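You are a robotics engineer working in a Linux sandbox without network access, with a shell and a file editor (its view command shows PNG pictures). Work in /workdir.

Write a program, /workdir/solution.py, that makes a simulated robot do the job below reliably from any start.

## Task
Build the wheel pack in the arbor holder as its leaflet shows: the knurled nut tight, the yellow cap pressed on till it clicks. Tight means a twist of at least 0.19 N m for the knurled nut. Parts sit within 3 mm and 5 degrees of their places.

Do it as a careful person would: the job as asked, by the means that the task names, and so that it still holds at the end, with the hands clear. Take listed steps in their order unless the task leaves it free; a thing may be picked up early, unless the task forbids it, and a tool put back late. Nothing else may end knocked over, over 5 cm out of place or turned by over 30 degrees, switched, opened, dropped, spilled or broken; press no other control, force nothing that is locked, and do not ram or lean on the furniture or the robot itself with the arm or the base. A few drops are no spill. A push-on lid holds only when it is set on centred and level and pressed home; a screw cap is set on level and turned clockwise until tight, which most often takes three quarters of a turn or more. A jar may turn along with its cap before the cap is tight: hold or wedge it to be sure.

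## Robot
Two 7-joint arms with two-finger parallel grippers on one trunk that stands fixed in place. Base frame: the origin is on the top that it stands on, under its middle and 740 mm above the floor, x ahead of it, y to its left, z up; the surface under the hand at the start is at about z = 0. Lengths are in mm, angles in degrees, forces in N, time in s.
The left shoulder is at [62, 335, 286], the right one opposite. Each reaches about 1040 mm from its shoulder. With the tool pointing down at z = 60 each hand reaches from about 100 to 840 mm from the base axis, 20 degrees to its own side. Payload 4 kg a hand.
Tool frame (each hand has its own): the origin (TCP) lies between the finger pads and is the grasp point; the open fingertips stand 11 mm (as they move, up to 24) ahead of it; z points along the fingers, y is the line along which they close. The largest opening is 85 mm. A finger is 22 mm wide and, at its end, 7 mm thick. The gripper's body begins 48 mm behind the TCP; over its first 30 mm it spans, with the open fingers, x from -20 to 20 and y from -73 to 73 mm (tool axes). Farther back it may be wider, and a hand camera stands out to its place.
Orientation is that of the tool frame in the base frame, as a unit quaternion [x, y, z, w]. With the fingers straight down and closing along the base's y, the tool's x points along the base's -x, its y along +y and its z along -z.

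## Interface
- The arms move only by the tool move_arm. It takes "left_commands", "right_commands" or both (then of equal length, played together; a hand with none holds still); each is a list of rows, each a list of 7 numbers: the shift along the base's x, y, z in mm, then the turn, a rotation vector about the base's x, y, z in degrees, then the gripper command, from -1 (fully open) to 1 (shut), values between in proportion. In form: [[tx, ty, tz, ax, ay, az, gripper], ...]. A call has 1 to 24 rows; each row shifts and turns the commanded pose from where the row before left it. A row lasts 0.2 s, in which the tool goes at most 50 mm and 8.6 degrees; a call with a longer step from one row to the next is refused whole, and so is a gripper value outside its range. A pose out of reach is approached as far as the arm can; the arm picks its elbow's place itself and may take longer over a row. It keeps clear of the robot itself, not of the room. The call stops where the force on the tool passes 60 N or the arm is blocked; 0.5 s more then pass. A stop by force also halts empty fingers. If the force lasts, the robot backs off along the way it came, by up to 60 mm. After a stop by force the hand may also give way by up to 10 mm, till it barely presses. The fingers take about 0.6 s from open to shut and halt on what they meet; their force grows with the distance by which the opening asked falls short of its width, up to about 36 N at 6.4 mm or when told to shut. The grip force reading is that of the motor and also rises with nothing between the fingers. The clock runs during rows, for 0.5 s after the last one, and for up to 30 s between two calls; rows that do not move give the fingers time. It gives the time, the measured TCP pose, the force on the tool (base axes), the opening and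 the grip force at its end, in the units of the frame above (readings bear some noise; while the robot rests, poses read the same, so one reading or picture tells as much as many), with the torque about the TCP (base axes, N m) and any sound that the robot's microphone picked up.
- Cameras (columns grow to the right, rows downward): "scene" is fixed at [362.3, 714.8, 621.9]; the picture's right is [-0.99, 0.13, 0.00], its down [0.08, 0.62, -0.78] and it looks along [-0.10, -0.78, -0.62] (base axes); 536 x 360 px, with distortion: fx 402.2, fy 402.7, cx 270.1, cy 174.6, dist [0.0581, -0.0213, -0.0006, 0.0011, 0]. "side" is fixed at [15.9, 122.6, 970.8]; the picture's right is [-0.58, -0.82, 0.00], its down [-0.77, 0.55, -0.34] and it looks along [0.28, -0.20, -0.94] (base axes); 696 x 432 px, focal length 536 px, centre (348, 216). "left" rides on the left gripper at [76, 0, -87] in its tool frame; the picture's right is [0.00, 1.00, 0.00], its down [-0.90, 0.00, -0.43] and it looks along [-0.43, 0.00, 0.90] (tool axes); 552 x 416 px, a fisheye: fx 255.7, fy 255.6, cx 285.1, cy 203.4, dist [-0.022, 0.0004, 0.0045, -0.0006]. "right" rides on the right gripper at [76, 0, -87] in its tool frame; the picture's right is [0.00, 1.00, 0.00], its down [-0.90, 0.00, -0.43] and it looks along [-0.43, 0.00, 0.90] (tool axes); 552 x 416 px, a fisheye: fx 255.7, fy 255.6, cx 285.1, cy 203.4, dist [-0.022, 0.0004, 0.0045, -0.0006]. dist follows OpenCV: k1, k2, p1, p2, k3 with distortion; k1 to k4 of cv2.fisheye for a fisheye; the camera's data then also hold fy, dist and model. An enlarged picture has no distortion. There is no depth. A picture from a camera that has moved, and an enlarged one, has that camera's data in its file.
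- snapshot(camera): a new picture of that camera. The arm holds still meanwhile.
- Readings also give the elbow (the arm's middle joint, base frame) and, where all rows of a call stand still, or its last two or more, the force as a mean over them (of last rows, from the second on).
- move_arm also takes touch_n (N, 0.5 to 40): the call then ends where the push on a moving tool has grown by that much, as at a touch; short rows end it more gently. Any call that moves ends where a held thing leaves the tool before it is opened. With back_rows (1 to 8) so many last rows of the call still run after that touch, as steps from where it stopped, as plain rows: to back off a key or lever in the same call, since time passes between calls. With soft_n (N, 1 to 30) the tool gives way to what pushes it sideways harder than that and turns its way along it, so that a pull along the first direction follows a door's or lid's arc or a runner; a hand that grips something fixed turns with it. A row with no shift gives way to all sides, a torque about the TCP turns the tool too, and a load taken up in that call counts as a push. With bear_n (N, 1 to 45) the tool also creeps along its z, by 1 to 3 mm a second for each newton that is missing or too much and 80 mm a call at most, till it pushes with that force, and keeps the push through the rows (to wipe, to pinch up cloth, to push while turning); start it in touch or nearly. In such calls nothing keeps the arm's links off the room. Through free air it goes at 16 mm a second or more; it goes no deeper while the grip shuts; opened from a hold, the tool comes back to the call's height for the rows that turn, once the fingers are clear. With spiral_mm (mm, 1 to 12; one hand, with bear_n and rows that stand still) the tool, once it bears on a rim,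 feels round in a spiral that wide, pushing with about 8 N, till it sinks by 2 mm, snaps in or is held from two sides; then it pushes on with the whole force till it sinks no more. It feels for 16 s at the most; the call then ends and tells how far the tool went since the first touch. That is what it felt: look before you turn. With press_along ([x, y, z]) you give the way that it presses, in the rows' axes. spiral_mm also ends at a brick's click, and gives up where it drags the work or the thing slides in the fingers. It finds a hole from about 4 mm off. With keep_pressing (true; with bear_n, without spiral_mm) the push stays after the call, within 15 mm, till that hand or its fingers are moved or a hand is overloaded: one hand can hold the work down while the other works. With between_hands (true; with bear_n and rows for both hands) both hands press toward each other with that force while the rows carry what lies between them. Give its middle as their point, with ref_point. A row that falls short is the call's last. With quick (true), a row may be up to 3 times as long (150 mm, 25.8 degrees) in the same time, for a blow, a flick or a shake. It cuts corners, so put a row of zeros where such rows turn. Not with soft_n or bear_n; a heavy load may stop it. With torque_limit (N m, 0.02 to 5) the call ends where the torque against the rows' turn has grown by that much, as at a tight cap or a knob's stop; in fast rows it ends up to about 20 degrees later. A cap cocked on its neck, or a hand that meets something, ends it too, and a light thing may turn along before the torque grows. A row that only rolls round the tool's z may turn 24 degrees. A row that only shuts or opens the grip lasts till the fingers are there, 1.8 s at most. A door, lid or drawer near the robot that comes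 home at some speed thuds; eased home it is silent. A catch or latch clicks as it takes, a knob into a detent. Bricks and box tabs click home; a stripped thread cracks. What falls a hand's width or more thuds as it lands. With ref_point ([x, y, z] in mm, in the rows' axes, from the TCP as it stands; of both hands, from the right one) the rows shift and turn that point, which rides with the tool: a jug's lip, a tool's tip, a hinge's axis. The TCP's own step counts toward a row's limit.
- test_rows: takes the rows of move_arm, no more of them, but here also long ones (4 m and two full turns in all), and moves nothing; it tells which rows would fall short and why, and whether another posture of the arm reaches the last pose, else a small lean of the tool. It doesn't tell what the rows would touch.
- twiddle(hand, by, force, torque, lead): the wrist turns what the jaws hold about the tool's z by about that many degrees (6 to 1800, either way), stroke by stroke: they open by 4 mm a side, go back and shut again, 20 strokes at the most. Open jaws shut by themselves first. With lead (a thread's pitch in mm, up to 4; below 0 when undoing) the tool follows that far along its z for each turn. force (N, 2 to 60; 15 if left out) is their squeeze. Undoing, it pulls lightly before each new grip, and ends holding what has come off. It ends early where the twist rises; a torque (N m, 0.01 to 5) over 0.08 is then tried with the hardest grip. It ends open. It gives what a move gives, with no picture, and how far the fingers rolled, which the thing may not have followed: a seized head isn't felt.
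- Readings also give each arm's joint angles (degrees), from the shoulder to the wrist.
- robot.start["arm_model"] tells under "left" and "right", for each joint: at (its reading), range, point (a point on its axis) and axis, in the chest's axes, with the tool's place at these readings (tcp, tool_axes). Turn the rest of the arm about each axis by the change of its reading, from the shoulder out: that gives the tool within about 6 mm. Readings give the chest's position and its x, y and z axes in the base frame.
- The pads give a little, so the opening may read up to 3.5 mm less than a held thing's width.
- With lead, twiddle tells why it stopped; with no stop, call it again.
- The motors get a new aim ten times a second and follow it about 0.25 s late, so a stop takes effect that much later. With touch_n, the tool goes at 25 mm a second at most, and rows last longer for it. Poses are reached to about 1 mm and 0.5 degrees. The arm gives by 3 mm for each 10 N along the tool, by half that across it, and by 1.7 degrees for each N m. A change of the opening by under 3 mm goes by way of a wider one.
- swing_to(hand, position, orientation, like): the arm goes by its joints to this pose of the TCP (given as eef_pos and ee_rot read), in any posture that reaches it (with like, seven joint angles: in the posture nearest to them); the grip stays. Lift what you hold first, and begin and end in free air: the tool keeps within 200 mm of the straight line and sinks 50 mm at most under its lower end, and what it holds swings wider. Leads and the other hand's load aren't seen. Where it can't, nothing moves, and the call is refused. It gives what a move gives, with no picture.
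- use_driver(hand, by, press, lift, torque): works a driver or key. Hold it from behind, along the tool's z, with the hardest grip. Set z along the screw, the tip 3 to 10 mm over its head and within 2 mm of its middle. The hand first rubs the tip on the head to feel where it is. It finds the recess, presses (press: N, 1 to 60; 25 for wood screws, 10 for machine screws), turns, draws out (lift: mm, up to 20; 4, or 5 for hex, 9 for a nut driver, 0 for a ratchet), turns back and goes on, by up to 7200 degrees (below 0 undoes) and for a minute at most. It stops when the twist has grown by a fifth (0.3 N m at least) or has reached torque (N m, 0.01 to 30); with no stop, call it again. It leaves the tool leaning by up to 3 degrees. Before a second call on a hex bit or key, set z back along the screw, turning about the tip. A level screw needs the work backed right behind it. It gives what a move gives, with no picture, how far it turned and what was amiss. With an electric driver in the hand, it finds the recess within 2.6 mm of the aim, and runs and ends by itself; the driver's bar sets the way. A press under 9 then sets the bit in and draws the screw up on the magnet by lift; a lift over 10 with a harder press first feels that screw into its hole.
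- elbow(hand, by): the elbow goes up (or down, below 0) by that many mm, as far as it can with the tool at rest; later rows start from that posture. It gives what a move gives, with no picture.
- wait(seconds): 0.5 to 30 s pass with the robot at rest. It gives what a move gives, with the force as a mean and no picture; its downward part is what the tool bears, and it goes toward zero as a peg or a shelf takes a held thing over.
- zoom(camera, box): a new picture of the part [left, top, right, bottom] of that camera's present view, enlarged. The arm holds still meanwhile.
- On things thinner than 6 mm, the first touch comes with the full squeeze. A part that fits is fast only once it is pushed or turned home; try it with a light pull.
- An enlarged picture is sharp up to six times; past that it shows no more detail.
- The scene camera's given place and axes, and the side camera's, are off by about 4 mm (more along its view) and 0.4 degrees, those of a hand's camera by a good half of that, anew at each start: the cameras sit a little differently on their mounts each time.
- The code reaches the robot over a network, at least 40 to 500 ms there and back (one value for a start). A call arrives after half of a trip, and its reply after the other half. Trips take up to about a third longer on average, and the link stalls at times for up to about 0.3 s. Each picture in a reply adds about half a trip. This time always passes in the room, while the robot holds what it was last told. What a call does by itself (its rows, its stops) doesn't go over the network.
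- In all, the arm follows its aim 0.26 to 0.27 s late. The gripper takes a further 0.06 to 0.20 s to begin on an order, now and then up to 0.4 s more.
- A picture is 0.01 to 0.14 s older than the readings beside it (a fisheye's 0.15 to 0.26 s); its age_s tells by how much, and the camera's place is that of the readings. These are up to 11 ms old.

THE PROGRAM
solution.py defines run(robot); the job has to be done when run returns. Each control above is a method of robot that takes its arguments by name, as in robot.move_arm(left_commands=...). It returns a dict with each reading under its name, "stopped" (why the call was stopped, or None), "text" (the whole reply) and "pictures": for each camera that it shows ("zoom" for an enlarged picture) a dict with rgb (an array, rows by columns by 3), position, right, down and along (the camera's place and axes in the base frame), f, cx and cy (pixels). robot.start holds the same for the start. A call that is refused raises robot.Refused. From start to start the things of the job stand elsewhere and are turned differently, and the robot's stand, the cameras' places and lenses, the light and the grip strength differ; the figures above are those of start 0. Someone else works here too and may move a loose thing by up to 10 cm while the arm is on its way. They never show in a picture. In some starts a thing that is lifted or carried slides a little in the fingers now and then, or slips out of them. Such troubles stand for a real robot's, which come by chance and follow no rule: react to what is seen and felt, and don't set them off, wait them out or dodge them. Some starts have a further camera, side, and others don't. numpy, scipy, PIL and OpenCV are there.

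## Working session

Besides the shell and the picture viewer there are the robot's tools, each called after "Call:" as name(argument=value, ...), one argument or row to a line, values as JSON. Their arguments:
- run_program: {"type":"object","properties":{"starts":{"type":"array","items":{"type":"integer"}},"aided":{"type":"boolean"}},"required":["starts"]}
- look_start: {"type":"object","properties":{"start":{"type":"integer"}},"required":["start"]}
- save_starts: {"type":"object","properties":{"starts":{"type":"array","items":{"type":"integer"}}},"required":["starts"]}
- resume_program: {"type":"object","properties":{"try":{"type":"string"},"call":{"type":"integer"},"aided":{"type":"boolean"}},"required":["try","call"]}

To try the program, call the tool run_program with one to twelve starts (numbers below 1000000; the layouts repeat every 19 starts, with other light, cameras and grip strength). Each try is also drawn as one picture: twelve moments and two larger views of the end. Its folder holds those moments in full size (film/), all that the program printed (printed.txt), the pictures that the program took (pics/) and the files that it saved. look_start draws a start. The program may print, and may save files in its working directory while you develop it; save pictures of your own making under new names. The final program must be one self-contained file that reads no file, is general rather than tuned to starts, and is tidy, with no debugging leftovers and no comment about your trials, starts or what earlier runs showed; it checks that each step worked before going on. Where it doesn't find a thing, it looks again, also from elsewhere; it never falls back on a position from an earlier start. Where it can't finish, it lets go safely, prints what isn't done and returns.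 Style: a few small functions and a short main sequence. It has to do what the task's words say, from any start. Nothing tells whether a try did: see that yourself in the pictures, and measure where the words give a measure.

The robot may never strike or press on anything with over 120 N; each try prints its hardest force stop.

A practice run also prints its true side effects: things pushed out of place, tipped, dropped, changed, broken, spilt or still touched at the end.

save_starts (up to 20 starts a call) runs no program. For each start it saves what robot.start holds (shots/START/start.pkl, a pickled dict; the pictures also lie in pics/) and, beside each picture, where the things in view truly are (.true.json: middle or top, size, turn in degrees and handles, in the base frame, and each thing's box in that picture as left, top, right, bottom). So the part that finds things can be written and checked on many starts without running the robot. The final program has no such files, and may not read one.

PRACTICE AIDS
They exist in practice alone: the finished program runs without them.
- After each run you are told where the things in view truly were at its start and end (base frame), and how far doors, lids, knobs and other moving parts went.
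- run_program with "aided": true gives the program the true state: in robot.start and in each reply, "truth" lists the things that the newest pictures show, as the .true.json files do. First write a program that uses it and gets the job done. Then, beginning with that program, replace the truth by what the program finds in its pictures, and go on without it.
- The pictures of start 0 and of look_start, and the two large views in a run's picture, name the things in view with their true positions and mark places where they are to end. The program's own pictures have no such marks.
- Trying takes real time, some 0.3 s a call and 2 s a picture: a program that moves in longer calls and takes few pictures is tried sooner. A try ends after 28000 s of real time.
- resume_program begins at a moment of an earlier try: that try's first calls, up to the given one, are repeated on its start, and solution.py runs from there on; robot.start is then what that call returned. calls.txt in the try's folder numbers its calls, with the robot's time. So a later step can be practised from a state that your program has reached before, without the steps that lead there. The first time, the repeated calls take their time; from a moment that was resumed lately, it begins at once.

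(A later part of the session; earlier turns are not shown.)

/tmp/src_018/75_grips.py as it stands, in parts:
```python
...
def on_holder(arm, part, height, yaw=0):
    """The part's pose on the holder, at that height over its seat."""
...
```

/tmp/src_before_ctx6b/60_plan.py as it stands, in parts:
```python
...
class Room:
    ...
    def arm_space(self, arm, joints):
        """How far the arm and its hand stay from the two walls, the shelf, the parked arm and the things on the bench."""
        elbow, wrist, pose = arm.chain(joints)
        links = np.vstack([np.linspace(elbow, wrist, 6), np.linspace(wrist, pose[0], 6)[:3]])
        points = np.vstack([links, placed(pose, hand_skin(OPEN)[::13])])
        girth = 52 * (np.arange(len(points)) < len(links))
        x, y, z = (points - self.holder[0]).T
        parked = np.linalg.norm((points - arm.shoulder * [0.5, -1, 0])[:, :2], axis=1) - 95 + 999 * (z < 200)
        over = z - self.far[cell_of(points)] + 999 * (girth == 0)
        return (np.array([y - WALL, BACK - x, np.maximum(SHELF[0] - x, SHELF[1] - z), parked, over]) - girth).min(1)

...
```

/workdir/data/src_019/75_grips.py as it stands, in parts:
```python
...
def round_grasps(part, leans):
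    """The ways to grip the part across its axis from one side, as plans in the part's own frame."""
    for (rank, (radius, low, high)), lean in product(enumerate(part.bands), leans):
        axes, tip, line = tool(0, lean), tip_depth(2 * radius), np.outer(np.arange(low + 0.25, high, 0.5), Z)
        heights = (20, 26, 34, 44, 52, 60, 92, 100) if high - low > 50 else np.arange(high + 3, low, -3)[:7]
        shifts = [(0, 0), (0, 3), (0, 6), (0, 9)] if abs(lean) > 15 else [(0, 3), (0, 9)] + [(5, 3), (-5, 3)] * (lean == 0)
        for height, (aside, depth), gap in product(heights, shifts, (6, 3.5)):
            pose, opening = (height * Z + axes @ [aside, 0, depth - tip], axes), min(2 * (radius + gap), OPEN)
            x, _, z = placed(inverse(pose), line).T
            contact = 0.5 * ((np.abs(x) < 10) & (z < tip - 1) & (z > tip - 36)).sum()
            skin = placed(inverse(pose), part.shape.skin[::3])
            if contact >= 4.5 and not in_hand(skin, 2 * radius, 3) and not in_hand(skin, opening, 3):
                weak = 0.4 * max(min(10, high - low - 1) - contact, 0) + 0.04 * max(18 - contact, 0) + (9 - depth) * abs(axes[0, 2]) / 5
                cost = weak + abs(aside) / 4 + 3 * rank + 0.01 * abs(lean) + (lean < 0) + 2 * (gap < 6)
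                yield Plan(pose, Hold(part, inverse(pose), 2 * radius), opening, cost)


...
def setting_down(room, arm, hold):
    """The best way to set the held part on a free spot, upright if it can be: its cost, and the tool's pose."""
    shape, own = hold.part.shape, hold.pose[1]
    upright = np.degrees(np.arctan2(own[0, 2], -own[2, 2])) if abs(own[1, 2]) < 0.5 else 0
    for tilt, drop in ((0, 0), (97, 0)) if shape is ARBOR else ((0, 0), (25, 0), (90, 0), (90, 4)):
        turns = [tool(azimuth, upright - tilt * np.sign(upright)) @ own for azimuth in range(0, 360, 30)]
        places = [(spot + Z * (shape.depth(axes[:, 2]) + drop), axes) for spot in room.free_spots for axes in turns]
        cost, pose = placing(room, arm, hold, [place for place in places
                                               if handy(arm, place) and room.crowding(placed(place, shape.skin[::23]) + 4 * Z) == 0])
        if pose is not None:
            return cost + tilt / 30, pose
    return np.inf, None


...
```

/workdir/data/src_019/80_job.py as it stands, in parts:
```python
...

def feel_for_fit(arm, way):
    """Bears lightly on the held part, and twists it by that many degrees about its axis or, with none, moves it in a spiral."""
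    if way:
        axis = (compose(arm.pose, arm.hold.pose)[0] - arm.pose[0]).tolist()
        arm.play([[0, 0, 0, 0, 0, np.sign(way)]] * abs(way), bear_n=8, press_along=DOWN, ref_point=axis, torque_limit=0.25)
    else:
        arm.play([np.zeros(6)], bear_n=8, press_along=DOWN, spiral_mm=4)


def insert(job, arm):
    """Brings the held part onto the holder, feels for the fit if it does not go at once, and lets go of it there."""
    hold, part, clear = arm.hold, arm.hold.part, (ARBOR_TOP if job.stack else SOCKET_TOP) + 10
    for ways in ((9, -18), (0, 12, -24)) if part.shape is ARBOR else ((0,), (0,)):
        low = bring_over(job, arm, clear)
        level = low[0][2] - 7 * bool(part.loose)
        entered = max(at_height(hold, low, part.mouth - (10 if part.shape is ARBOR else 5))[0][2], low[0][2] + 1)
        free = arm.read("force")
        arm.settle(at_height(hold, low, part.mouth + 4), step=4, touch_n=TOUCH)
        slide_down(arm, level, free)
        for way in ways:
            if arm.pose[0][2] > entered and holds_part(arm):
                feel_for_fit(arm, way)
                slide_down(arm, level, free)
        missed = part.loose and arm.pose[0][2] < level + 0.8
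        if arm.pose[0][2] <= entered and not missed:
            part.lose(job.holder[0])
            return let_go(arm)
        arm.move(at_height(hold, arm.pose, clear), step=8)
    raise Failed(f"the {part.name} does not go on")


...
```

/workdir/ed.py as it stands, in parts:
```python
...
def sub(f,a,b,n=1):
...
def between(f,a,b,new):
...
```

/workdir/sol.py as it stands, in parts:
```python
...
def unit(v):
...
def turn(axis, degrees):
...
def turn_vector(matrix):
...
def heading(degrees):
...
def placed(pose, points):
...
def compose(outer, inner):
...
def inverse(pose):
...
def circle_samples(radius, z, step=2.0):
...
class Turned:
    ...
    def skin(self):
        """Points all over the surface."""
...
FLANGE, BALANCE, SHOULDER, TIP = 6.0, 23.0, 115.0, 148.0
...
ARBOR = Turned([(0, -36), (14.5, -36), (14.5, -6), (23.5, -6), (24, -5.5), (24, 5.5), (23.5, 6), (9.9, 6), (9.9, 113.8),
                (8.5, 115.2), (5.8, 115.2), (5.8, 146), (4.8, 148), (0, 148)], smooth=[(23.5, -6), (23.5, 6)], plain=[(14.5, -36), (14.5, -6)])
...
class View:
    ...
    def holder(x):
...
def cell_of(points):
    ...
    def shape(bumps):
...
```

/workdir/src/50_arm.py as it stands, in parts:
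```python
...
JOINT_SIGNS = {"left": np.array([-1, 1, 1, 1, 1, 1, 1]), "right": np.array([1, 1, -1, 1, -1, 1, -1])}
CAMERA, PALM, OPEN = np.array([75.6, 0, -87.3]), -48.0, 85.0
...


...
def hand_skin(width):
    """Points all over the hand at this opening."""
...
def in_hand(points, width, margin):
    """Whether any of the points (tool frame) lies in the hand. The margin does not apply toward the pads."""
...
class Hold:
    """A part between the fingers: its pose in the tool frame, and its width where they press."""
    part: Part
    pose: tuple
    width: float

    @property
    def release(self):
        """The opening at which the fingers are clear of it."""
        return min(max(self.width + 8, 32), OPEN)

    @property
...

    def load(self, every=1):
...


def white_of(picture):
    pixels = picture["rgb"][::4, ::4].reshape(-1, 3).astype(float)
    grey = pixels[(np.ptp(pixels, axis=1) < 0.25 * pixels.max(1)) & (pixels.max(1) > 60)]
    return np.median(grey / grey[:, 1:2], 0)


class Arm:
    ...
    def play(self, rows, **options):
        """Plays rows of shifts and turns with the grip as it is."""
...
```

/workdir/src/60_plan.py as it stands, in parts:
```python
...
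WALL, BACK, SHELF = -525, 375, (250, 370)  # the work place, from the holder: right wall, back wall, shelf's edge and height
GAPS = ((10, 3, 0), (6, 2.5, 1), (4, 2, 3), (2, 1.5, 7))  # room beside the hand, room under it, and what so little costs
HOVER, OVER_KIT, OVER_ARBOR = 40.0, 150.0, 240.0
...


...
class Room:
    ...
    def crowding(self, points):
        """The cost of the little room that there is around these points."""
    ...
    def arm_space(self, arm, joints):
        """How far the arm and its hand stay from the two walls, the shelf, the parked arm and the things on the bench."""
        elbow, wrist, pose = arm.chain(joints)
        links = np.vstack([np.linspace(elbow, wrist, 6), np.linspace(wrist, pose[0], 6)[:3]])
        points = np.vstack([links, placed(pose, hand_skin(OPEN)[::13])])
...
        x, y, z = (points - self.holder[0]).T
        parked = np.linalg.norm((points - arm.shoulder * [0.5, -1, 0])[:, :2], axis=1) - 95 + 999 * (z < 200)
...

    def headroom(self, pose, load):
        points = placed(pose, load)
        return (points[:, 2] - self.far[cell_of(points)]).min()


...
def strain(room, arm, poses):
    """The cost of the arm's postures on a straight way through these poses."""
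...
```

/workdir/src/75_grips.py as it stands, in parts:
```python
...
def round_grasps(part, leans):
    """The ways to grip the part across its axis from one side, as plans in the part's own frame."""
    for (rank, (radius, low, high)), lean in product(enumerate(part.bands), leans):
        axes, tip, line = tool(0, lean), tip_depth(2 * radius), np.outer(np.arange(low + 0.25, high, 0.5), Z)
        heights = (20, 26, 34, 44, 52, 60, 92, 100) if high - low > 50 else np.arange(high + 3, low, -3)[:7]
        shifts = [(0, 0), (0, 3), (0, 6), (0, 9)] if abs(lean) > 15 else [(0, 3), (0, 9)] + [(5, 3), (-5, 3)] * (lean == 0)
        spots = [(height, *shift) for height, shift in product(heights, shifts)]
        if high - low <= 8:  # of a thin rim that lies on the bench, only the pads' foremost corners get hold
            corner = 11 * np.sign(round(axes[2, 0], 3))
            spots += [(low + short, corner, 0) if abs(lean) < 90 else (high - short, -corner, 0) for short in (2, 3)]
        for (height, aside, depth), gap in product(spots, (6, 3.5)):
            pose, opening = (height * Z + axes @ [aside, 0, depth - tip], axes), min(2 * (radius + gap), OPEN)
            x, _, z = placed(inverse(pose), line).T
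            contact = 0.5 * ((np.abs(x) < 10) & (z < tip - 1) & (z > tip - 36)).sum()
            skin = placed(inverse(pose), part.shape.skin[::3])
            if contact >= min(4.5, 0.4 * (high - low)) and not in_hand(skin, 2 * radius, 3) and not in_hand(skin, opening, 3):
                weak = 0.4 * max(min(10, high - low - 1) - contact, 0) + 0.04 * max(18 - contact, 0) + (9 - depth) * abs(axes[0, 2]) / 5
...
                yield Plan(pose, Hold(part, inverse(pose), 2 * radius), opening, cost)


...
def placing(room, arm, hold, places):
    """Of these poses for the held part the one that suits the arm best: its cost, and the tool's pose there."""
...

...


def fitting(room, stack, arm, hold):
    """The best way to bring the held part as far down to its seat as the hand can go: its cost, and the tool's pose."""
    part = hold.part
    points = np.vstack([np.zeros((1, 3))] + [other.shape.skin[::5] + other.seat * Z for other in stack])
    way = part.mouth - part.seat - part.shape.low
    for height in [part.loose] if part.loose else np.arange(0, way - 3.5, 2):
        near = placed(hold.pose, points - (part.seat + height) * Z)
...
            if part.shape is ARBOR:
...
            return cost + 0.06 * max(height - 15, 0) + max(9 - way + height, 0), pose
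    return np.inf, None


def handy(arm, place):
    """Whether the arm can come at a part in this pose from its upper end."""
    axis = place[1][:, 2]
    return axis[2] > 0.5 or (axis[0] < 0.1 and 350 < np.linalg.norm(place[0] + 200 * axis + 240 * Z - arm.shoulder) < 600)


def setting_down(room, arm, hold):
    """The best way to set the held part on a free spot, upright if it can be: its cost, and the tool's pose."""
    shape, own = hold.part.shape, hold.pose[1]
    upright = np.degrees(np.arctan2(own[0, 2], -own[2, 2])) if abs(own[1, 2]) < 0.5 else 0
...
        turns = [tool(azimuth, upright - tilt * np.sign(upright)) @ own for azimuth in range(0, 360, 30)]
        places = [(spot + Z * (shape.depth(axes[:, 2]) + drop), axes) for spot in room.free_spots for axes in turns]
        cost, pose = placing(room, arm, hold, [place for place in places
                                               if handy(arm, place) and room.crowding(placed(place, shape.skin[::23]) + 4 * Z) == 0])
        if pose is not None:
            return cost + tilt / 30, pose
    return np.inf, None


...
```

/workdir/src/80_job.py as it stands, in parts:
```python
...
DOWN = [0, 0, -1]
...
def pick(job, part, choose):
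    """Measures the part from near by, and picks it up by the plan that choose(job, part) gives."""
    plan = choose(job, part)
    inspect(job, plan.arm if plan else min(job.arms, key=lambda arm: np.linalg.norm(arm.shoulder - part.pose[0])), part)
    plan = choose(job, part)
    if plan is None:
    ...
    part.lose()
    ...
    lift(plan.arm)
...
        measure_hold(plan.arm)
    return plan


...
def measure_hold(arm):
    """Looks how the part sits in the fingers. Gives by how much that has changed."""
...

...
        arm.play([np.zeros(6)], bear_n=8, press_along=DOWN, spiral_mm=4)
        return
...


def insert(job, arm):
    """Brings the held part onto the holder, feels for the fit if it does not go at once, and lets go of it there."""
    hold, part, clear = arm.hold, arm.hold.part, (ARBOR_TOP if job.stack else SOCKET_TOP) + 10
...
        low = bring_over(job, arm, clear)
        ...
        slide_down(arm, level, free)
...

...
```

```bash
cd /workdir && cp -r src /tmp/src_before_ctx6b && python3 - <<'E'
from ed import sub, between
# links as balls
sub('src/60_plan.py','''HOVER, OVER_KIT, OVER_ARBOR = 40.0, 150.0, 240.0
''','''HOVER, OVER_KIT, OVER_ARBOR = 40.0, 150.0, 240.0
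GIRTH = 52  # of the arm's links
UNDERSIDE = GIRTH * np.array([-Z] + [unit(heading(azimuth) - down * Z) for azimuth in range(0, 360, 45) for down in (0, 1)])
''')
between('src/60_plan.py','''        girth = 52 *''','''    def headroom''','''        girth = GIRTH * (np.arange(len(points)) < len(links))
        x, y, z = (points - self.holder[0]).T
        parked = np.linalg.norm((points - arm.shoulder * [0.5, -1, 0])[:, :2], axis=1) - 95 + 999 * (z < 200)
        under = links[:, None] + UNDERSIDE
        over = (under[..., 2] - self.near[0][cell_of(under)]).min()
        return np.r_[(np.array([y - WALL, BACK - x, np.maximum(SHELF[0] - x, SHELF[1] - z), parked]) - girth).min(1), over]

''')
# hinged hold
between('src/50_arm.py','''    def load(self, every=1):''','''def white_of''','''    @property
    def hinged(self):
        """Whether the part may swing between the pads, as the arbor does when it is held by its flange."""
        return self.part.shape is ARBOR and self.width > 40

    def load(self, every=1):
        """Points all over the hand and the part, and all round as far as that may swing (tool frame)."""
        points = [hand_skin(self.width)[::every], placed(self.pose, self.part.shape.skin[::5 * every])]
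        return np.vstack(points + [self.pose[0] + SWEEP] * self.hinged)


''')
sub('src/50_arm.py','''-48.0, 85.0
''','''-48.0, 85.0
SWEEP = circle_samples(TIP + 5, 0, 6)[0] @ turn(X, 90)
''')
sub('src/80_job.py','''    measure_hold(plan.arm)
    return plan''','''    if not plan.hold.hinged:
        measure_hold(plan.arm)
    return plan''')
sub('src/75_grips.py','+ 3 * rank +','+ 6 * rank +')
between('src/75_grips.py','def fitting(room, stack, arm, hold):','def handy(','''def may_twist(room, arm, hold, place, degrees):
    """Whether there is room for the arm to turn the held part by so much about its axis at that place."""
    pose = compose((place[0], turn(Z, degrees) @ place[1]), inverse(hold.pose))
    return strain(room, arm, [pose]) + room.crowding(placed(pose, hand_skin(hold.width))) < np.inf


def fitting(room, stack, arm, hold):
    """The best way to bring the held part as far down to its seat as the hand can go: its cost, and the tool's pose."""
    part = hold.part
    points = np.vstack([np.zeros((1, 3))] + [other.shape.skin[::5] + other.seat * Z for other in stack])
    way = part.mouth - part.seat - part.shape.low
    for height in [part.loose] if part.loose else np.arange(0, way - 3.5, 2):
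        near = placed(hold.pose, points - (part.seat + height) * Z)
        if not hold.hinged and not in_hand(near, hold.width, 4) and not in_hand(near, hold.release, 4):
            places = [on_holder(arm, part, height, yaw) for yaw in range(0, 360, 15)]
            if part.shape is ARBOR:
                places = [place for place in places[::6] if all(may_twist(room, arm, hold, place, by) for by in (-8, 8))]
            cost, pose = placing(room, arm, hold, places)
            return cost + 0.06 * max(height - 15, 0) + max(9 - way + height, 0), pose
    return np.inf, None


''')
sub('src/75_grips.py','''    for tilt, drop in ((0, 0), (97, 0)) if shape is ARBOR else ((0, 0), (25, 0), (90, 0), (90, 4)):
''','''    rests = ((0, 0), (97, 0))[hold.hinged:] if shape is ARBOR else ((0, 0), (25, 0), (90, 0), (90, 4))
    for tilt, drop in rests:
''')
between('src/80_job.py','def feel_for_fit(arm, way):','def insert(','''def feel_for_fit(job, arm, low, twist):
    """Bears lightly on the held part and turns it to that twist, as far as there is room; with none, moves it in a spiral."""
    if not twist:
        arm.play([np.zeros(6)], bear_n=8, press_along=DOWN, spiral_mm=4)
        return
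    room, place = job.room(), compose(low, arm.hold.pose)
    while twist and not may_twist(room, arm, arm.hold, place, twist):
        twist -= np.sign(twist)
    way, axis = twist - turn_vector(arm.pose[1] @ low[1].T)[2], compose(arm.pose, arm.hold.pose)[0] - arm.pose[0]
    count = min(int(abs(way)) + 1, 24)
    arm.play([[0, 0, 0, 0, 0, way / count]] * count, bear_n=8, press_along=DOWN, ref_point=axis.tolist(), torque_limit=0.25)


''')
sub('src/80_job.py','for ways in ((10, -20), (22, -44)) if','for twists in ((10, -10), (22, -22)) if')
sub('src/80_job.py','for way in ways:','for twist in twists:')
sub('src/80_job.py','feel_for_fit(arm, way)\n                slide','feel_for_fit(job, arm, low, twist)\n                slide')
E
./build.sh
(python3 t19.py 19 20 21 22 23 24 25 26 27 28 > /tmp/o1 2>&1 &  python3 t19.py 29 30 31 32 33 34 35 36 37 > /tmp/o2 2>&1; wait); cat /tmp/o1 /tmp/o2
```

```text
 0 arb MOVE r90 w20 c8 to 97 -> arb MOVE r100 w20 c5 to 97 -> arb MOVE r100 w20 c5 to 97 -> blu l48 c4 f2 | wid l40 c2 f12 | bla l-30 c2 f6 | nar l-0 c1 f28 | red r48 c3 f0 | cup l-0 c1 f0 | bra r-0 c2 f14 | knu r-0 c0 f10 | yel l-0 c2 f1 |  43s max 11s
 1 arb l-0 c0 f0 | blu r-0 c6 f70 | wid l40 c3 f8 | bla r-0 c2 f36 | nar l-0 c2 f28 | red l-0 c0 f14 | cup l-0 c0 f0 | bra r15 c2 f16 | knu r15 c4 f10 | yel l-0 c2 f1 |  19s max 4s
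 2 arb l15 c1 f0 | blu l30 c5 f30 | wid l40 c2 f8 | bla l-0 c2 f36 | nar l-0 c1 f28 | red r-0 c1 f10 | cup r-0 c0 f0 | bra r-15 c2 f14 | knu r-0 c1 f10 | yel MOVE r140 w19 c11 to 90 -> yel r90 c3 f1 |  22s max 5s
 3 arb r-0 c0 f-0 | blu l-0 c9 f66 | wid l40 c2 f8 | bla l30 c1 f2 | nar l-0 c1 f28 | red r-0 c1 f14 | cup r15 c1 f0 | bra l56 c3 f14 | knu r-0 c1 f10 | yel l15 c3 f1 |  17s max 4s
 4 arb l-0 c1 f-0 | blu l-0 c6 f70 | wid l40 c2 f8 | bla l-0 c2 f36 | nar l-0 c1 f28 | red r15 c2 f10 | cup r-0 c0 f0 | bra r-0 c0 f8 | knu r-0 c0 f10 | yel l-0 c2 f1 |  14s max 4s
 5 arb r-0 c0 f0 | blu l-0 c5 f70 | wid l40 c2 f8 | bla r48 c2 f0 | nar r-0 c2 f28 | red r-0 c0 f10 | cup r-0 c0 f0 | bra l-30 c4 f8 | knu l-15 c3 f10 | yel l-15 c3 f1 |  27s max 4s
 6 arb MOVE l110 w48 c16 to 97 -> arb l80 c6 f0 | blu l40 c3 f8 | wid l40 c2 f8 | bla l-0 c2 f36 | nar l15 c2 f28 | red r-45 c6 f2 | cup r-0 c0 f0 | bra r15 c1 f14 | knu l-0 c2 f10 | yel l15 c4 f1 |  40s max 11s
 7 arb l-75 c44 f0 | blu r-0 c6 f70 | wid l40 c3 f12 | bla r30 c2 f2 | nar l-0 c2 f28 | red r-0 c1 f14 | cup l-0 c1 f0 | bra l-0 c0 f14 | knu r-15 c5 f10 | yel r-0 c2 f1 |  38s max 12s
 8 arb l-0 c0 f0 | blu l-45 c5 f2 | wid l40 c2 f8 | bla l-0 c2 f36 | nar l-0 c1 f28 | red r15 c2 f10 | cup r-0 c1 f0 | bra r-0 c0 f14 | knu r-0 c0 f10 | yel r-0 c0 f1 |  13s max 4s
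 9 arb l-0 c0 f0 | blu l-0 c5 f70 | wid l40 c2 f8 | bla r30 c2 f2 | nar l-0 c2 f28 | red l15 c3 f6 | cup l-0 c1 f0 | bra r-0 c1 f14 | knu r-0 c0 f10 | yel r-15 c4 f1 |  18s max 3s
10 arb l-0 c0 f0 | blu l30 c3 f32 | wid l40 c2 f8 | bla r30 c2 f2 | nar r-0 c1 f28 | red r-0 c0 f10 | cup r-0 c1 f0 | bra l15 c4 f8 | knu r15 c3 f10 | yel l-0 c3 f1 |  22s max 3s
11 yel MOVE l-0 w19 c6 to 0 -> arb MOVE l70 w20 c4 to 0 -> arb r-0 c1 f-0 | blu r56 c3 f2 | wid l40 c3 f8 | bla l15 c2 f36 | nar l-0 c1 f28 | red l-0 c0 f10 | cup l15 c1 f0 | bra r15 c1 f14 | knu l-0 c2 f10 | yel l-0 c1 f1 |  35s max 6s
12 arb r-0 c1 f0 | blu r40 c4 f8 | wid l40 c3 f8 | bla l-0 c3 f34 | nar l-0 c1 f28 | red r80 c4 f6 | cup r15 c1 f0 | bra r15 c1 f14 | knu l-0 c6 f10 | yel l-0 c1 f1 |  22s max 4s
13 arb MOVE l-110 w20 c11 to 97 -> arb l-75 c4 f0 | blu l30 c4 f32 | wid l40 c2 f8 | bla l-0 c2 f36 | nar l-0 c1 f28 | red r30 c2 f4 | cup r-0 c1 f0 | bra r-0 c2 f14 | knu r-0 c0 f10 | yel MOVE r90 w19 c6 to 90 -> yel r-90 c4 f1 |  32s max 9s
14 yel MOVE l-0 w19 c4 to 0 -> arb l-0 c0 f0 | blu l48 c2 f2 | wid l40 c2 f8 | bla l-15 c3 f36 | nar l-0 c1 f28 | red l-0 c0 f14 | cup l15 c1 f0 | bra l-0 c0 f14 | knu l-0 c0 f10 | yel l-0 c1 f1 |  26s max 3s
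15 red MOVE l-0 w32 c8 to 0 -> yel MOVE l-0 w19 c3 to 0 -> arb l-0 c0 f0 | blu l48 c2 f2 | wid l40 c2 f8 | bla l30 c2 f0 | nar l-0 c1 f28 | red l-0 c0 f10 | cup l-0 c1 f0 | bra l40 c2 f14 | knu r-0 c1 f10 | yel r15 c2 f1 |  35s max 2s
16 knu MOVE l-0 w34 c2 to 0 -> arb r-0 c1 f0 | blu r-0 c4 f72 | wid l40 c3 f8 | bla l56 c3 f10 | nar l-0 c1 f28 | red r-15 c5 f10 | cup r-0 c1 f0 | bra l-0 c1 f14 | knu l-0 c0 f10 | yel r-0 c2 f1 |  32s max 4s
17 arb l-0 c0 f0 | blu r48 c4 f2 | wid l40 c3 f8 | bla l30 c5 f2 | nar l-0 c1 f28 | red r15 c2 f10 | cup r-0 c0 f0 | bra r15 c1 f14 | knu r-0 c2 f10 | yel l-0 c2 f1 |  26s max 4s
18 arb l-0 c1 f0 | blu l-0 c5 f70 | wid l40 c2 f8 | bla l48 c2 f0 | nar l-0 c1 f28 | red r15 c1 f10 | cup r-0 c0 f0 | bra r-0 c0 f14 | knu l15 c4 f10 | yel l-0 c2 f1 |  18s max 4s
```

```bash
cd /workdir && ls && wc -l src/* && cat build.sh && cat src/75_grips*
```

```text
__pycache__
build.sh
collect.py
dat.py
data
dev
ed.py
ev.sh
exp0.py
last.sh
lg.sh
lib0.py
mont.py
ortho.py
pics
rect.py
rp.py
runs
shots
sol.py
solution.py
src
start0
t1.py
t10.py
t11.py
t12.py
t13.py
t14.py
t15.py
t16.py
t17.py
t18.py
t19.py
t2.py
t20.py
t21.py
t22.py
t23.py
t24.py
t25.py
t26.py
t27.py
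t28.py
t29.py
t3.py
t30.py
t31.py
t32.py
t33.py
t34.py
t35.py
t36.py
t37.py
t38.py
t39.py
t4.py
t40.py
t41.py
t42.py
t43.py
t44.py
t45.py
t46.py
t47.py
t48.py
t49.py
t5.py
t50.py
t51.py
t52.py
t6.py
t7.py
t8.py
t9.py
tr.py
   81 src/10_head.py
  182 src/20_shapes.py
  223 src/30_vision.py
  143 src/40_finding.py
  115 src/45_bench.py
  205 src/50_arm.py
  138 src/60_plan.py
  214 src/70_looking.py
  181 src/75_grips.py
  295 src/80_job.py
 1777 total
#!/bin/bash
# sol.py: library for offline tests; solution.py: with dev logging, or clean with "final"
cd /workdir; cat src/*.py > sol.py
if [ "$1" = final ]; then cp sol.py solution.py; else cat sol.py dev/dev.py > solution.py; fi
# ---------------------------------------------------------------- choosing a grip

LEANS = (0, 15, 30, 40, 48, 56, 70, 80, 90, -15, -30, -45, -60, -75, -90)  # of the tool against the part's axis
OVERTURNED = (100, 110, 125, 140, 150, 180, -100, -110, -125, -140, -150)


@dataclass(eq=False)
class Plan:
    """A way to pick a part up."""
    pose: tuple  # of the tool as it grips
    hold: Hold
    opening: float  # with which the fingers come
    cost: float
    arm: Arm = None
    direct: bool = False  # whether it leads straight to the holder

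    @property
    def hover(self):
        return shifted(self.pose, -HOVER * self.pose[1][:, 2])

    def resembles(self, other):
        return np.linalg.norm(self.pose[0] - other.pose[0]) < 10 and np.linalg.norm(turn_vector(self.pose[1] @ other.pose[1].T)) < 25


def round_grasps(part, leans):
    """The ways to grip the part across its axis from one side, as plans in the part's own frame."""
    for (rank, (radius, low, high)), lean in product(enumerate(part.bands), leans):
        axes, tip, line = tool(0, lean), tip_depth(2 * radius), np.outer(np.arange(low + 0.25, high, 0.5), Z)
        heights = (20, 26, 34, 44, 52, 60, 92, 100) if high - low > 50 else np.arange(high + 3, low, -3)[:7]
        shifts = [(0, 0), (0, 3), (0, 6), (0, 9)] if abs(lean) > 15 else [(0, 3), (0, 9)] + [(5, 3), (-5, 3)] * (lean == 0)
        spots = [(height, *shift) for height, shift in product(heights, shifts)]
        if high - low <= 8:  # of a thin rim that lies on the bench, only the pads' foremost corners get hold
            corner = 11 * np.sign(round(axes[2, 0], 3))
            spots += [(low + short, corner, 0) if abs(lean) < 90 else (high - short, -corner, 0) for short in (2, 3)]
        for (height, aside, depth), gap in product(spots, (6, 3.5)):
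            pose, opening = (height * Z + axes @ [aside, 0, depth - tip], axes), min(2 * (radius + gap), OPEN)
            x, _, z = placed(inverse(pose), line).T
            contact = 0.5 * ((np.abs(x) < 10) & (z < tip - 1) & (z > tip - 36)).sum()
            skin = placed(inverse(pose), part.shape.skin[::3])
            if contact >= min(4.5, 0.4 * (high - low)) and not in_hand(skin, 2 * radius, 3) and not in_hand(skin, opening, 3):
                weak = 0.4 * max(min(10, high - low - 1) - contact, 0) + 0.04 * max(18 - contact, 0) + (9 - depth) * abs(axes[0, 2]) / 5
                cost = weak * (3 if part.shape is ARBOR else 1) + abs(aside) / 4 + 6 * rank + 0.01 * abs(lean) + (lean < 0) + 2 * (gap < 6)
                yield Plan(pose, Hold(part, inverse(pose), 2 * radius), opening, cost)


def end_grasps(part):
    """The ways to grip a small part by its two ends, which frees one that has rolled against something."""
    shape, axes = part.shape, np.array([Y, Z, X]).T
    width = shape.high - shape.low
    if shape.radius <= 30 and shape is not ARBOR:
        for aside, short, gap in product((0, 6, -6), (0, 0.4 * shape.radius), (6, 3.5)):
            pose = axes @ [aside, 0, -short - tip_depth(width)], axes
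            yield Plan(pose, Hold(part, inverse(pose), width), width + 2 * gap, 6 + abs(aside) / 4 + short / 6 + 2 * (gap < 6))


def ways_to_grip(part, grasps):
    """These grasps from all sides, the likeliest first."""
    ends = [part.pose, flipped(part.pose)] if part.reversible else [part.pose]
    sides = [(azimuth, (centre, axes @ turn(Z, azimuth))) for centre, axes in ends for azimuth in range(0, 360, 10)]
    ways = []
    for grasp, (azimuth, side) in product(grasps, sides):
        pose, hold = compose(side, grasp.pose), grasp.hold
        tilt = np.degrees(np.arccos(min(abs(pose[1][2, 2]), 1)))
        if tilt < 72 and pose[1][2, 2] < 0:
            cost = grasp.cost + 0.02 * tilt + 3 * pose[1][2, 1] ** 2
            if part.shape is ARBOR:
                hold = replace(hold, pose=compose(hold.pose, (0 * Z, turn(Z, -azimuth % 90))))
                lever = np.linalg.norm((placed(pose, 12 * Z) - placed(part.pose, BALANCE * Z))[:2])
                cost += 0.1 * max(lever - 8, 0) + 0.3 * max(lever - 22, 0)
            ways.append(Plan(pose, hold, grasp.opening, cost))
    return sorted(ways, key=lambda way: way.cost)


def plan_grip(room, arms, part, grasps, onward):
    """The cheapest plan to pick the part up, or None. onward(arm, hold) gives the cost of what is to follow."""
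    best, least, known = None, np.inf, {}
    for way in ways_to_grip(part, grasps):
        if way.cost > least:
            break
        pose, fingers = way.pose, hand_skin(way.opening)
        cost = way.cost + room.crowding(placed(pose, np.vstack([fingers, hand_skin(way.hold.width)])))
        if cost >= least:
            continue
        cost += max(room.crowding(placed(shifted(pose, -back * pose[1][:, 2]), fingers)) for back in (15, HOVER)) / 2
        cost += 6 * sum(way.resembles(other) for other in part.tried)
        for arm in arms:
            key, total = (arm, way.hold.pose[0].tobytes(), way.hold.pose[1].tobytes()), cost + 0.5 * (arm is not arms[0])
            if total + known.get(key, 0) < least:
                total += strain(room, arm, column(pose, way.hold))
                if total < least and strain(room, arm, column(way.hover)) < np.inf:
                    known[key] = known[key] if key in known else onward(arm, way.hold)
                    if total + known[key] < least:
                        least = total + known[key]
                        best = replace(way, cost=least, arm=arm)
    return best


def placing(room, arm, hold, places):
    """Of these poses for the held part the one that suits the arm best: its cost, and the tool's pose there."""
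    best = np.inf, None
    for place in places:
        pose = compose(place, inverse(hold.pose))
        cost = strain(room, arm, column(pose, hold)) if pose[1][2, 2] < 0.1 else np.inf
        if cost < best[0]:
            cost += room.crowding(placed(pose, np.vstack([hand_skin(hold.width), hand_skin(hold.release)])))
            cost += np.abs(arm.solve(pose) - arm.joints).max() / 200 if arm.hold else 0
            best = min(best, (cost, pose), key=lambda choice: choice[0])
    return best


def may_twist(room, arm, hold, place, degrees):
    """Whether there is room for the arm to turn the held part by so much about its axis at that place."""
    pose = compose((place[0], turn(Z, degrees) @ place[1]), inverse(hold.pose))
    return strain(room, arm, [pose]) + room.crowding(placed(pose, hand_skin(hold.width))) < np.inf


def fitting(room, stack, arm, hold):
    """The best way to bring the held part as far down to its seat as the hand can go: its cost, and the tool's pose."""
    part = hold.part
    points = np.vstack([np.zeros((1, 3))] + [other.shape.skin[::5] + other.seat * Z for other in stack])
    way = part.mouth - part.seat - part.shape.low
    for height in [part.loose] if part.loose else np.arange(0, way - 3.5, 2):
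        near = placed(hold.pose, points - (part.seat + height) * Z)
        if not hold.hinged and not in_hand(near, hold.width, 4) and not in_hand(near, hold.release, 4):
            places = [on_holder(arm, part, height, yaw) for yaw in range(0, 360, 15)]
            if part.shape is ARBOR:
                places = [place for place in places[::6] if all(may_twist(room, arm, hold, place, by) for by in (-8, 8))]
            cost, pose = placing(room, arm, hold, places)
            return cost + 0.06 * max(height - 15, 0) + max(9 - way + height, 0), pose
    return np.inf, None


def handy(arm, place):
    """Whether the arm can come at a part in this pose from its upper end."""
    axis = place[1][:, 2]
    return axis[2] > 0.5 or (axis[0] < 0.1 and 350 < np.linalg.norm(place[0] + 200 * axis + 240 * Z - arm.shoulder) < 600)


def setting_down(room, arm, hold):
    """The best way to set the held part on a free spot, upright if it can be: its cost, and the tool's pose."""
    shape, own = hold.part.shape, hold.pose[1]
    upright = np.degrees(np.arctan2(own[0, 2], -own[2, 2])) if abs(own[1, 2]) < 0.5 else 0
    rests = ((0, 0), (97, 0))[hold.hinged:] if shape is ARBOR else ((0, 0), (25, 0), (90, 0), (90, 4))
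    for tilt, drop in rests:
        turns = [tool(azimuth, upright - tilt * np.sign(upright)) @ own for azimuth in range(0, 360, 30)]
        places = [(spot + Z * (shape.depth(axes[:, 2]) + drop), axes) for spot in room.free_spots for axes in turns]
        cost, pose = placing(room, arm, hold, [place for place in places
                                               if handy(arm, place) and room.crowding(placed(place, shape.skin[::23]) + 4 * Z) == 0])
        if pose is not None:
            return cost + tilt / 30, pose
    return np.inf, None


def grip_to_move(job, part):
    """A plan by which the part can be set down in a better place or position."""
    room = job.room(part)
    grasps = [*round_grasps(part, LEANS if part.reversible else LEANS + OVERTURNED), *end_grasps(part)]
    return plan_grip(room, job.arms, part, grasps, lambda arm, hold: setting_down(room, arm, hold)[0])


def grip_to_fit(job, part):
    """A plan that leads straight to the holder, unless it is much easier to set the part down first."""
    beside = job.room(part, *job.stack)
    direct = plan_grip(job.room(part), job.arms, part, round_grasps(part, LEANS),
                       lambda arm, hold: fitting(beside, job.stack, arm, hold)[0])
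    detour = None if direct and direct.cost < 12 else grip_to_move(job, part)
    if detour and (not direct or detour.cost + 4 * (1 + len(part.tried)) < direct.cost):
        return detour
    return direct and replace(direct, direct=True)


def walled_in(job, part):
    """Whether the part lies where it will be hard to grip once the parts before it are on the holder."""
    if part.pose is None or np.linalg.norm((part.pose[0] - job.holder[0])[:2]) > 90:
        return False
    later, count = copy(job), job.parts.index(part)
    later.parts = [replace(p, pose=on_holder(job.arms[0], p, 0), fitted=True) for p in job.parts[:count]] + job.parts[count:]
    plan = grip_to_fit(later, part)
    return not (plan and plan.direct and plan.cost < 7)
```

```bash
cd /workdir && cat src/80_job* 
```

```text
# ---------------------------------------------------------------- handling the parts

TOUCH = 7.0
DOWN = [0, 0, -1]


def lift(arm):
    high = raised(arm.pose, arm.hold)
    if high[0][2] > arm.pose[0][2] + 15:
        arm.move(high, step=15)


def let_go(arm):
    """Opens the fingers a little and takes the hand straight up."""
    opening, arm.hold = max(arm.hold.release if arm.hold else 0, arm.read("grip_width") + 8), None
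    arm.grip(opening)
    lift(arm)


def pick(job, part, choose):
    """Measures the part from near by, and picks it up by the plan that choose(job, part) gives."""
    plan = choose(job, part)
    inspect(job, plan.arm if plan else min(job.arms, key=lambda arm: np.linalg.norm(arm.shoulder - part.pose[0])), part)
    plan = choose(job, part)
    if plan is None:
        part.lose()
        raise Failed(f"there is no room to grip the {part.name}")
    part.tried.append(plan)
    grip(job, plan.arm, part, plan)
    part.lose()
    part.missed.clear()
    plan.arm.move(shifted(plan.arm.pose, 20 * Z), step=4)
    lift(plan.arm)
    if not plan.hold.hinged:
        measure_hold(plan.arm)
    return plan


def grip(job, arm, part, plan):
    """Comes down over the part, looks at it once more, and shuts the fingers on it."""
    arm.grip(plan.opening)
    go(job, arm, raised(plan.hover))
    if arm.settle(plan.hover, touch_n=TOUCH):
        part.lose()
        raise Failed(f"the hand met something over the {part.name}")
    pose, score = refine([arm.view(*middle_of(part))], part.shape, part.pose, reaches=(3, 2, 1, 1, 0.7), freedom=np.eye(6)[:2])
    if score < 0.25:
        raise Failed(f"the {part.name} has moved")
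    goal = shifted(plan.pose, pose[0] - part.pose[0])
    stopped = any(arm.move(shifted(goal, -back * goal[1][:, 2]), step=2.5, touch_n=TOUCH) for back in (25, 12))
    if (stopped or arm.settle(goal, step=2.5, touch_n=TOUCH)) and np.linalg.norm(arm.pose[0] - goal[0]) > 3.5:
        part.lose()
        raise Failed(f"the hand met something beside the {part.name}")
    arm.grip(0)
    centre = placed(inverse(arm.pose), placed(goal, plan.hold.pose[0]))
    arm.hold, arm.clicked = replace(plan.hold, pose=(centre * [1, 0, 1], plan.hold.pose[1])), False
    if arm.slipped:
        arm.hold = None
        arm.grip(plan.opening)
        raise Failed(f"the fingers did not get the {part.name}")


def measure_hold(arm):
    """Looks how the part sits in the fingers. Gives by how much that has changed."""
    hold = arm.hold
    view = arm.view(*middle_of(hold.part, compose(arm.pose, hold.pose)))
    hand = compose(view.given, inverse(arm.camera))
    pose, score, change = between_pads(view, hold.part.shape, hand, compose(hand, hold.pose))
    if score < 0.25:
        raise Failed(f"the {hold.part.name} does not show clearly in the fingers")
    centre, axes = compose(inverse(hand), pose)
    hold.pose = centre * [1, 0, 1], axes
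    return change


def at_height(hold, pose, height):
    """The tool's pose, shifted up or down till the held part's lower end is at that height."""
    return shifted(pose, Z * (height - placed(compose(pose, hold.pose), hold.part.shape.low * Z)[2]))


def bring_over(job, arm, height):
    """Holds the part upright at that height over the holder. Gives the lowest pose to which the hand can take it."""
    hold = arm.hold
    for _ in range(4):
        low = fitting(job.room(*job.stack), job.stack, arm, hold)[1]
        if low is None:
            raise Failed(f"the {hold.part.name} needs another grip")
        place, over = compose(low, hold.pose), at_height(hold, low, height)
        if np.linalg.norm((over[0] - arm.pose[0])[:2]) > 15 or np.linalg.norm(turn_vector(over[1] @ arm.pose[1].T)) > 8:
            lift(arm)
            go(job, arm, raised(low, hold))
        stopped = arm.move(over, touch_n=TOUCH)
        if measure_hold(arm) < 3 and not stopped:
            return compose(place, inverse(hold.pose))
    raise Failed(f"the {hold.part.name} keeps sliding in the fingers")


def slide_down(arm, level, free):
    """Lowers the tool to that height in steps, giving way to what guides the part, till it is there or stays stuck."""
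    stalls = 0
    for _ in range(30):
        height, push = arm.pose[0][2], (arm.read("force") - free)[:2]
        if height < level + 0.8 or stalls == 2:
            return
        way = np.r_[0.13 * push * (np.linalg.norm(push) > 2), max(level - height, -12), 0, 0, 0]
        stalls = stalls + 1 if arm.play([way / 4] * 4, touch_n=TOUCH) and arm.pose[0][2] > height - 1.5 else 0


def feel_for_fit(job, arm, low, twist):
    """Bears lightly on the held part and turns it to that twist, as far as there is room; with none, moves it in a spiral."""
    if not twist:
        arm.play([np.zeros(6)], bear_n=8, press_along=DOWN, spiral_mm=4)
        return
    room, place = job.room(), compose(low, arm.hold.pose)
    while twist and not may_twist(room, arm, arm.hold, place, twist):
        twist -= np.sign(twist)
    way, axis = twist - turn_vector(arm.pose[1] @ low[1].T)[2], compose(arm.pose, arm.hold.pose)[0] - arm.pose[0]
    count = min(int(abs(way)) + 1, 24)
    arm.play([[0, 0, 0, 0, 0, way / count]] * count, bear_n=8, press_along=DOWN, ref_point=axis.tolist(), torque_limit=0.25)


def insert(job, arm):
    """Brings the held part onto the holder, feels for the fit if it does not go at once, and lets go of it there."""
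    hold, part, clear = arm.hold, arm.hold.part, (ARBOR_TOP if job.stack else SOCKET_TOP) + 10
    for twists in ((10, -10), (22, -22)) if part.shape is ARBOR else ((0,), (0,)):
        low = bring_over(job, arm, clear)
        level = low[0][2] - 7 * bool(part.loose)
        entered = max(at_height(hold, low, part.mouth - (10 if part.shape is ARBOR else 5))[0][2], low[0][2] + 1)
        free = arm.read("force")
        arm.settle(at_height(hold, low, part.mouth + 4), step=4, touch_n=TOUCH)
        slide_down(arm, level, free)
        for twist in twists:
            if arm.pose[0][2] > entered:
                feel_for_fit(job, arm, low, twist)
                slide_down(arm, level, free)
        passed = part.loose and arm.pose[0][2] < level + 0.8
        if arm.pose[0][2] <= entered and not passed:
            part.lose(job.holder[0])
            return let_go(arm)
        arm.move(at_height(hold, arm.pose, clear), step=8)
    if passed and part.shape.symmetric:
        hold.pose = flipped(hold.pose)
        raise Failed(f"the {part.name} does not catch this way up")
    raise Failed(f"the {part.name} does not go on")


def set_down(job, arm):
    """Sets the held part on a free spot."""
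    hold, room = arm.hold, job.room()
    low = setting_down(room, arm, hold)[1]
    if low is None:
        low = room.free_spots[0] + Z * (2 - (hold.load() @ tool(0)[2]).min()), tool(0)
    go(job, arm, raised(low, hold))
    if not arm.move(shifted(low, 12 * Z), touch_n=TOUCH):
        arm.settle(low, step=1.5, touch_n=TOUCH)
    hold.part.pose = compose(arm.pose, hold.pose)
    let_go(arm)


def free_hand(job, arm):
    """Takes the hand up and clear; what it still holds is set down.

    After a slip the fingers may have caught the part anew; but down among the things, they may have shut on another.
    """
    width = arm.read("grip_width")
    if arm.slipped and width > 3 and job.room().headroom(arm.pose, hand_skin(0)) > 0:
        arm.hold.width = width + 1
    elif arm.slipped:
        arm.hold.part.lose(compose(arm.pose, arm.hold.pose)[0])
        arm.hold = None
        if width > 3:
            let_go(arm)
    lift(arm)
    if arm.hold:
        set_down(job, arm)


# ---------------------------------------------------------------- the job

PITCH, TIGHT = 1.75, 0.3  # of the arbor's thread (mm); the twist to which the nut is done up (N m)


def fit(job, part):
    """Brings the part onto the holder from wherever it is."""
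    if part.pose is None:
        relocate(job, part)
    if part.fitted:
        return
    plan = pick(job, part, grip_to_fit)
    if not plan.direct:
        raise Failed(f"the {part.name} needs another grip")
    insert(job, plan.arm)
    if not seated(job, part):
        raise Failed(f"the {part.name} is not on its seat")


def move_aside(job, part):
    if part.pose is None and part.last is not None:
        relocate(job, part)
    if walled_in(job, part):
        set_down(job, pick(job, part, grip_to_move).arm)


def make_room(job):
    """Moves away the parts that the growing pack would wall in."""
    for part in job.parts[2:]:
        with suppress(Failed):
            persist(job, 3, move_aside, part)


def stand_over(job, opening, height):
    """Takes the hand, pointing down and so far open, down the arbor's axis till its fingertips are at that height."""
    arm, room = job.arms[0], job.room()
    poses = [(arm.holder[0] + Z * (height + tip_depth(opening)), tool(azimuth)) for azimuth in range(0, 360, 15)]
    pose = min(poses, key=lambda pose: strain(room, arm, [pose]) + abs(arm.solve(pose)[6]) / 90)
    arm.grip(opening)
    go(job, arm, raised(pose))
    if arm.settle(shifted(pose, Z * max(ARBOR_TOP + 8 - height, 0)), touch_n=TOUCH) or arm.settle(pose, step=3, touch_n=TOUCH):
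        raise Failed("the hand met something over the arbor")
    return arm


def tighten(job, nut):
    """Runs the nut down its thread from above, and proves its twist with a slow turn."""
    arm = stand_over(job, 46, nut.pose[0][2] - 3)
    start, left = arm.pose[0][2], nut.pose[0][2] - nut.seat
    for _ in range(6):
        if arm.call("twiddle", by=1800, lead=PITCH, force=15, torque=TIGHT) or start - arm.pose[0][2] > left + 3:
            break
    nut.pose = shifted(nut.pose, -Z * min(start - arm.pose[0][2], left))
    arm.grip(0)
    tight = "torque" in (arm.play([[0, 0, 0, 0, 0, -0.4]] * 24, torque_limit=0.25) or "")
    let_go(arm)
    if not (tight and check_seat(job, nut, 0)):
        raise Failed("the nut is not tight on the bush")
    nut.loose = 0


def press(job, cap):
    """Presses on the cap with the shut fingertips, a little harder each time, till it clicks."""
    arm = stand_over(job, 0, cap.pose[0][2] + cap.shape.high + 6)
    for force in (18, 28, 38):
        arm.move(shifted(arm.pose, -18 * Z), step=1, touch_n=force)
        if arm.clicked:
            break
    lift(arm)
    if not (arm.clicked and check_seat(job, cap, 0)):
        raise Failed("the cap did not click")
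    cap.loose = 0


def persist(job, tries, step, *arguments):
    """Does the step; where it fails, frees the hand and starts it over."""
    for left in reversed(range(tries)):
        try:
            free_hand(job, job.arms[0])
            return step(job, *arguments)
        except Failed as failure:
            print(f"{failure}".capitalize() + ".")
            if not left:
                raise


def withdraw(job):
    """Parks both arms with empty hands. A part that finds no way to a free spot is set down where it is."""
    arm = job.arms[0]
    with suppress(Failed):
        free_hand(job, arm)
    if arm.hold:
        with suppress(Failed):
            arm.move(at_height(arm.hold, arm.pose, 0), touch_n=TOUCH)
        let_go(arm)
    for arm in job.arms:
        with suppress(Failed):
            park(job, arm)


def run(robot):
    job = Job(robot)
    arbor, *rings, nut, cap = job.parts
    try:
        persist(job, 2, locate_holder)
        persist(job, 2, survey)
        make_room(job)
        persist(job, 12, fit, arbor)
        make_room(job)
        for part in rings + [nut]:
            persist(job, 12, fit, part)
        persist(job, 3, tighten, nut)
        persist(job, 12, fit, cap)
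        persist(job, 2, press, cap)
        print("The wheel pack is built.")
    except Failed:
        print("Not done:", ", ".join(part.name for part in job.parts if part.loose or not part.fitted))
    withdraw(job)
```

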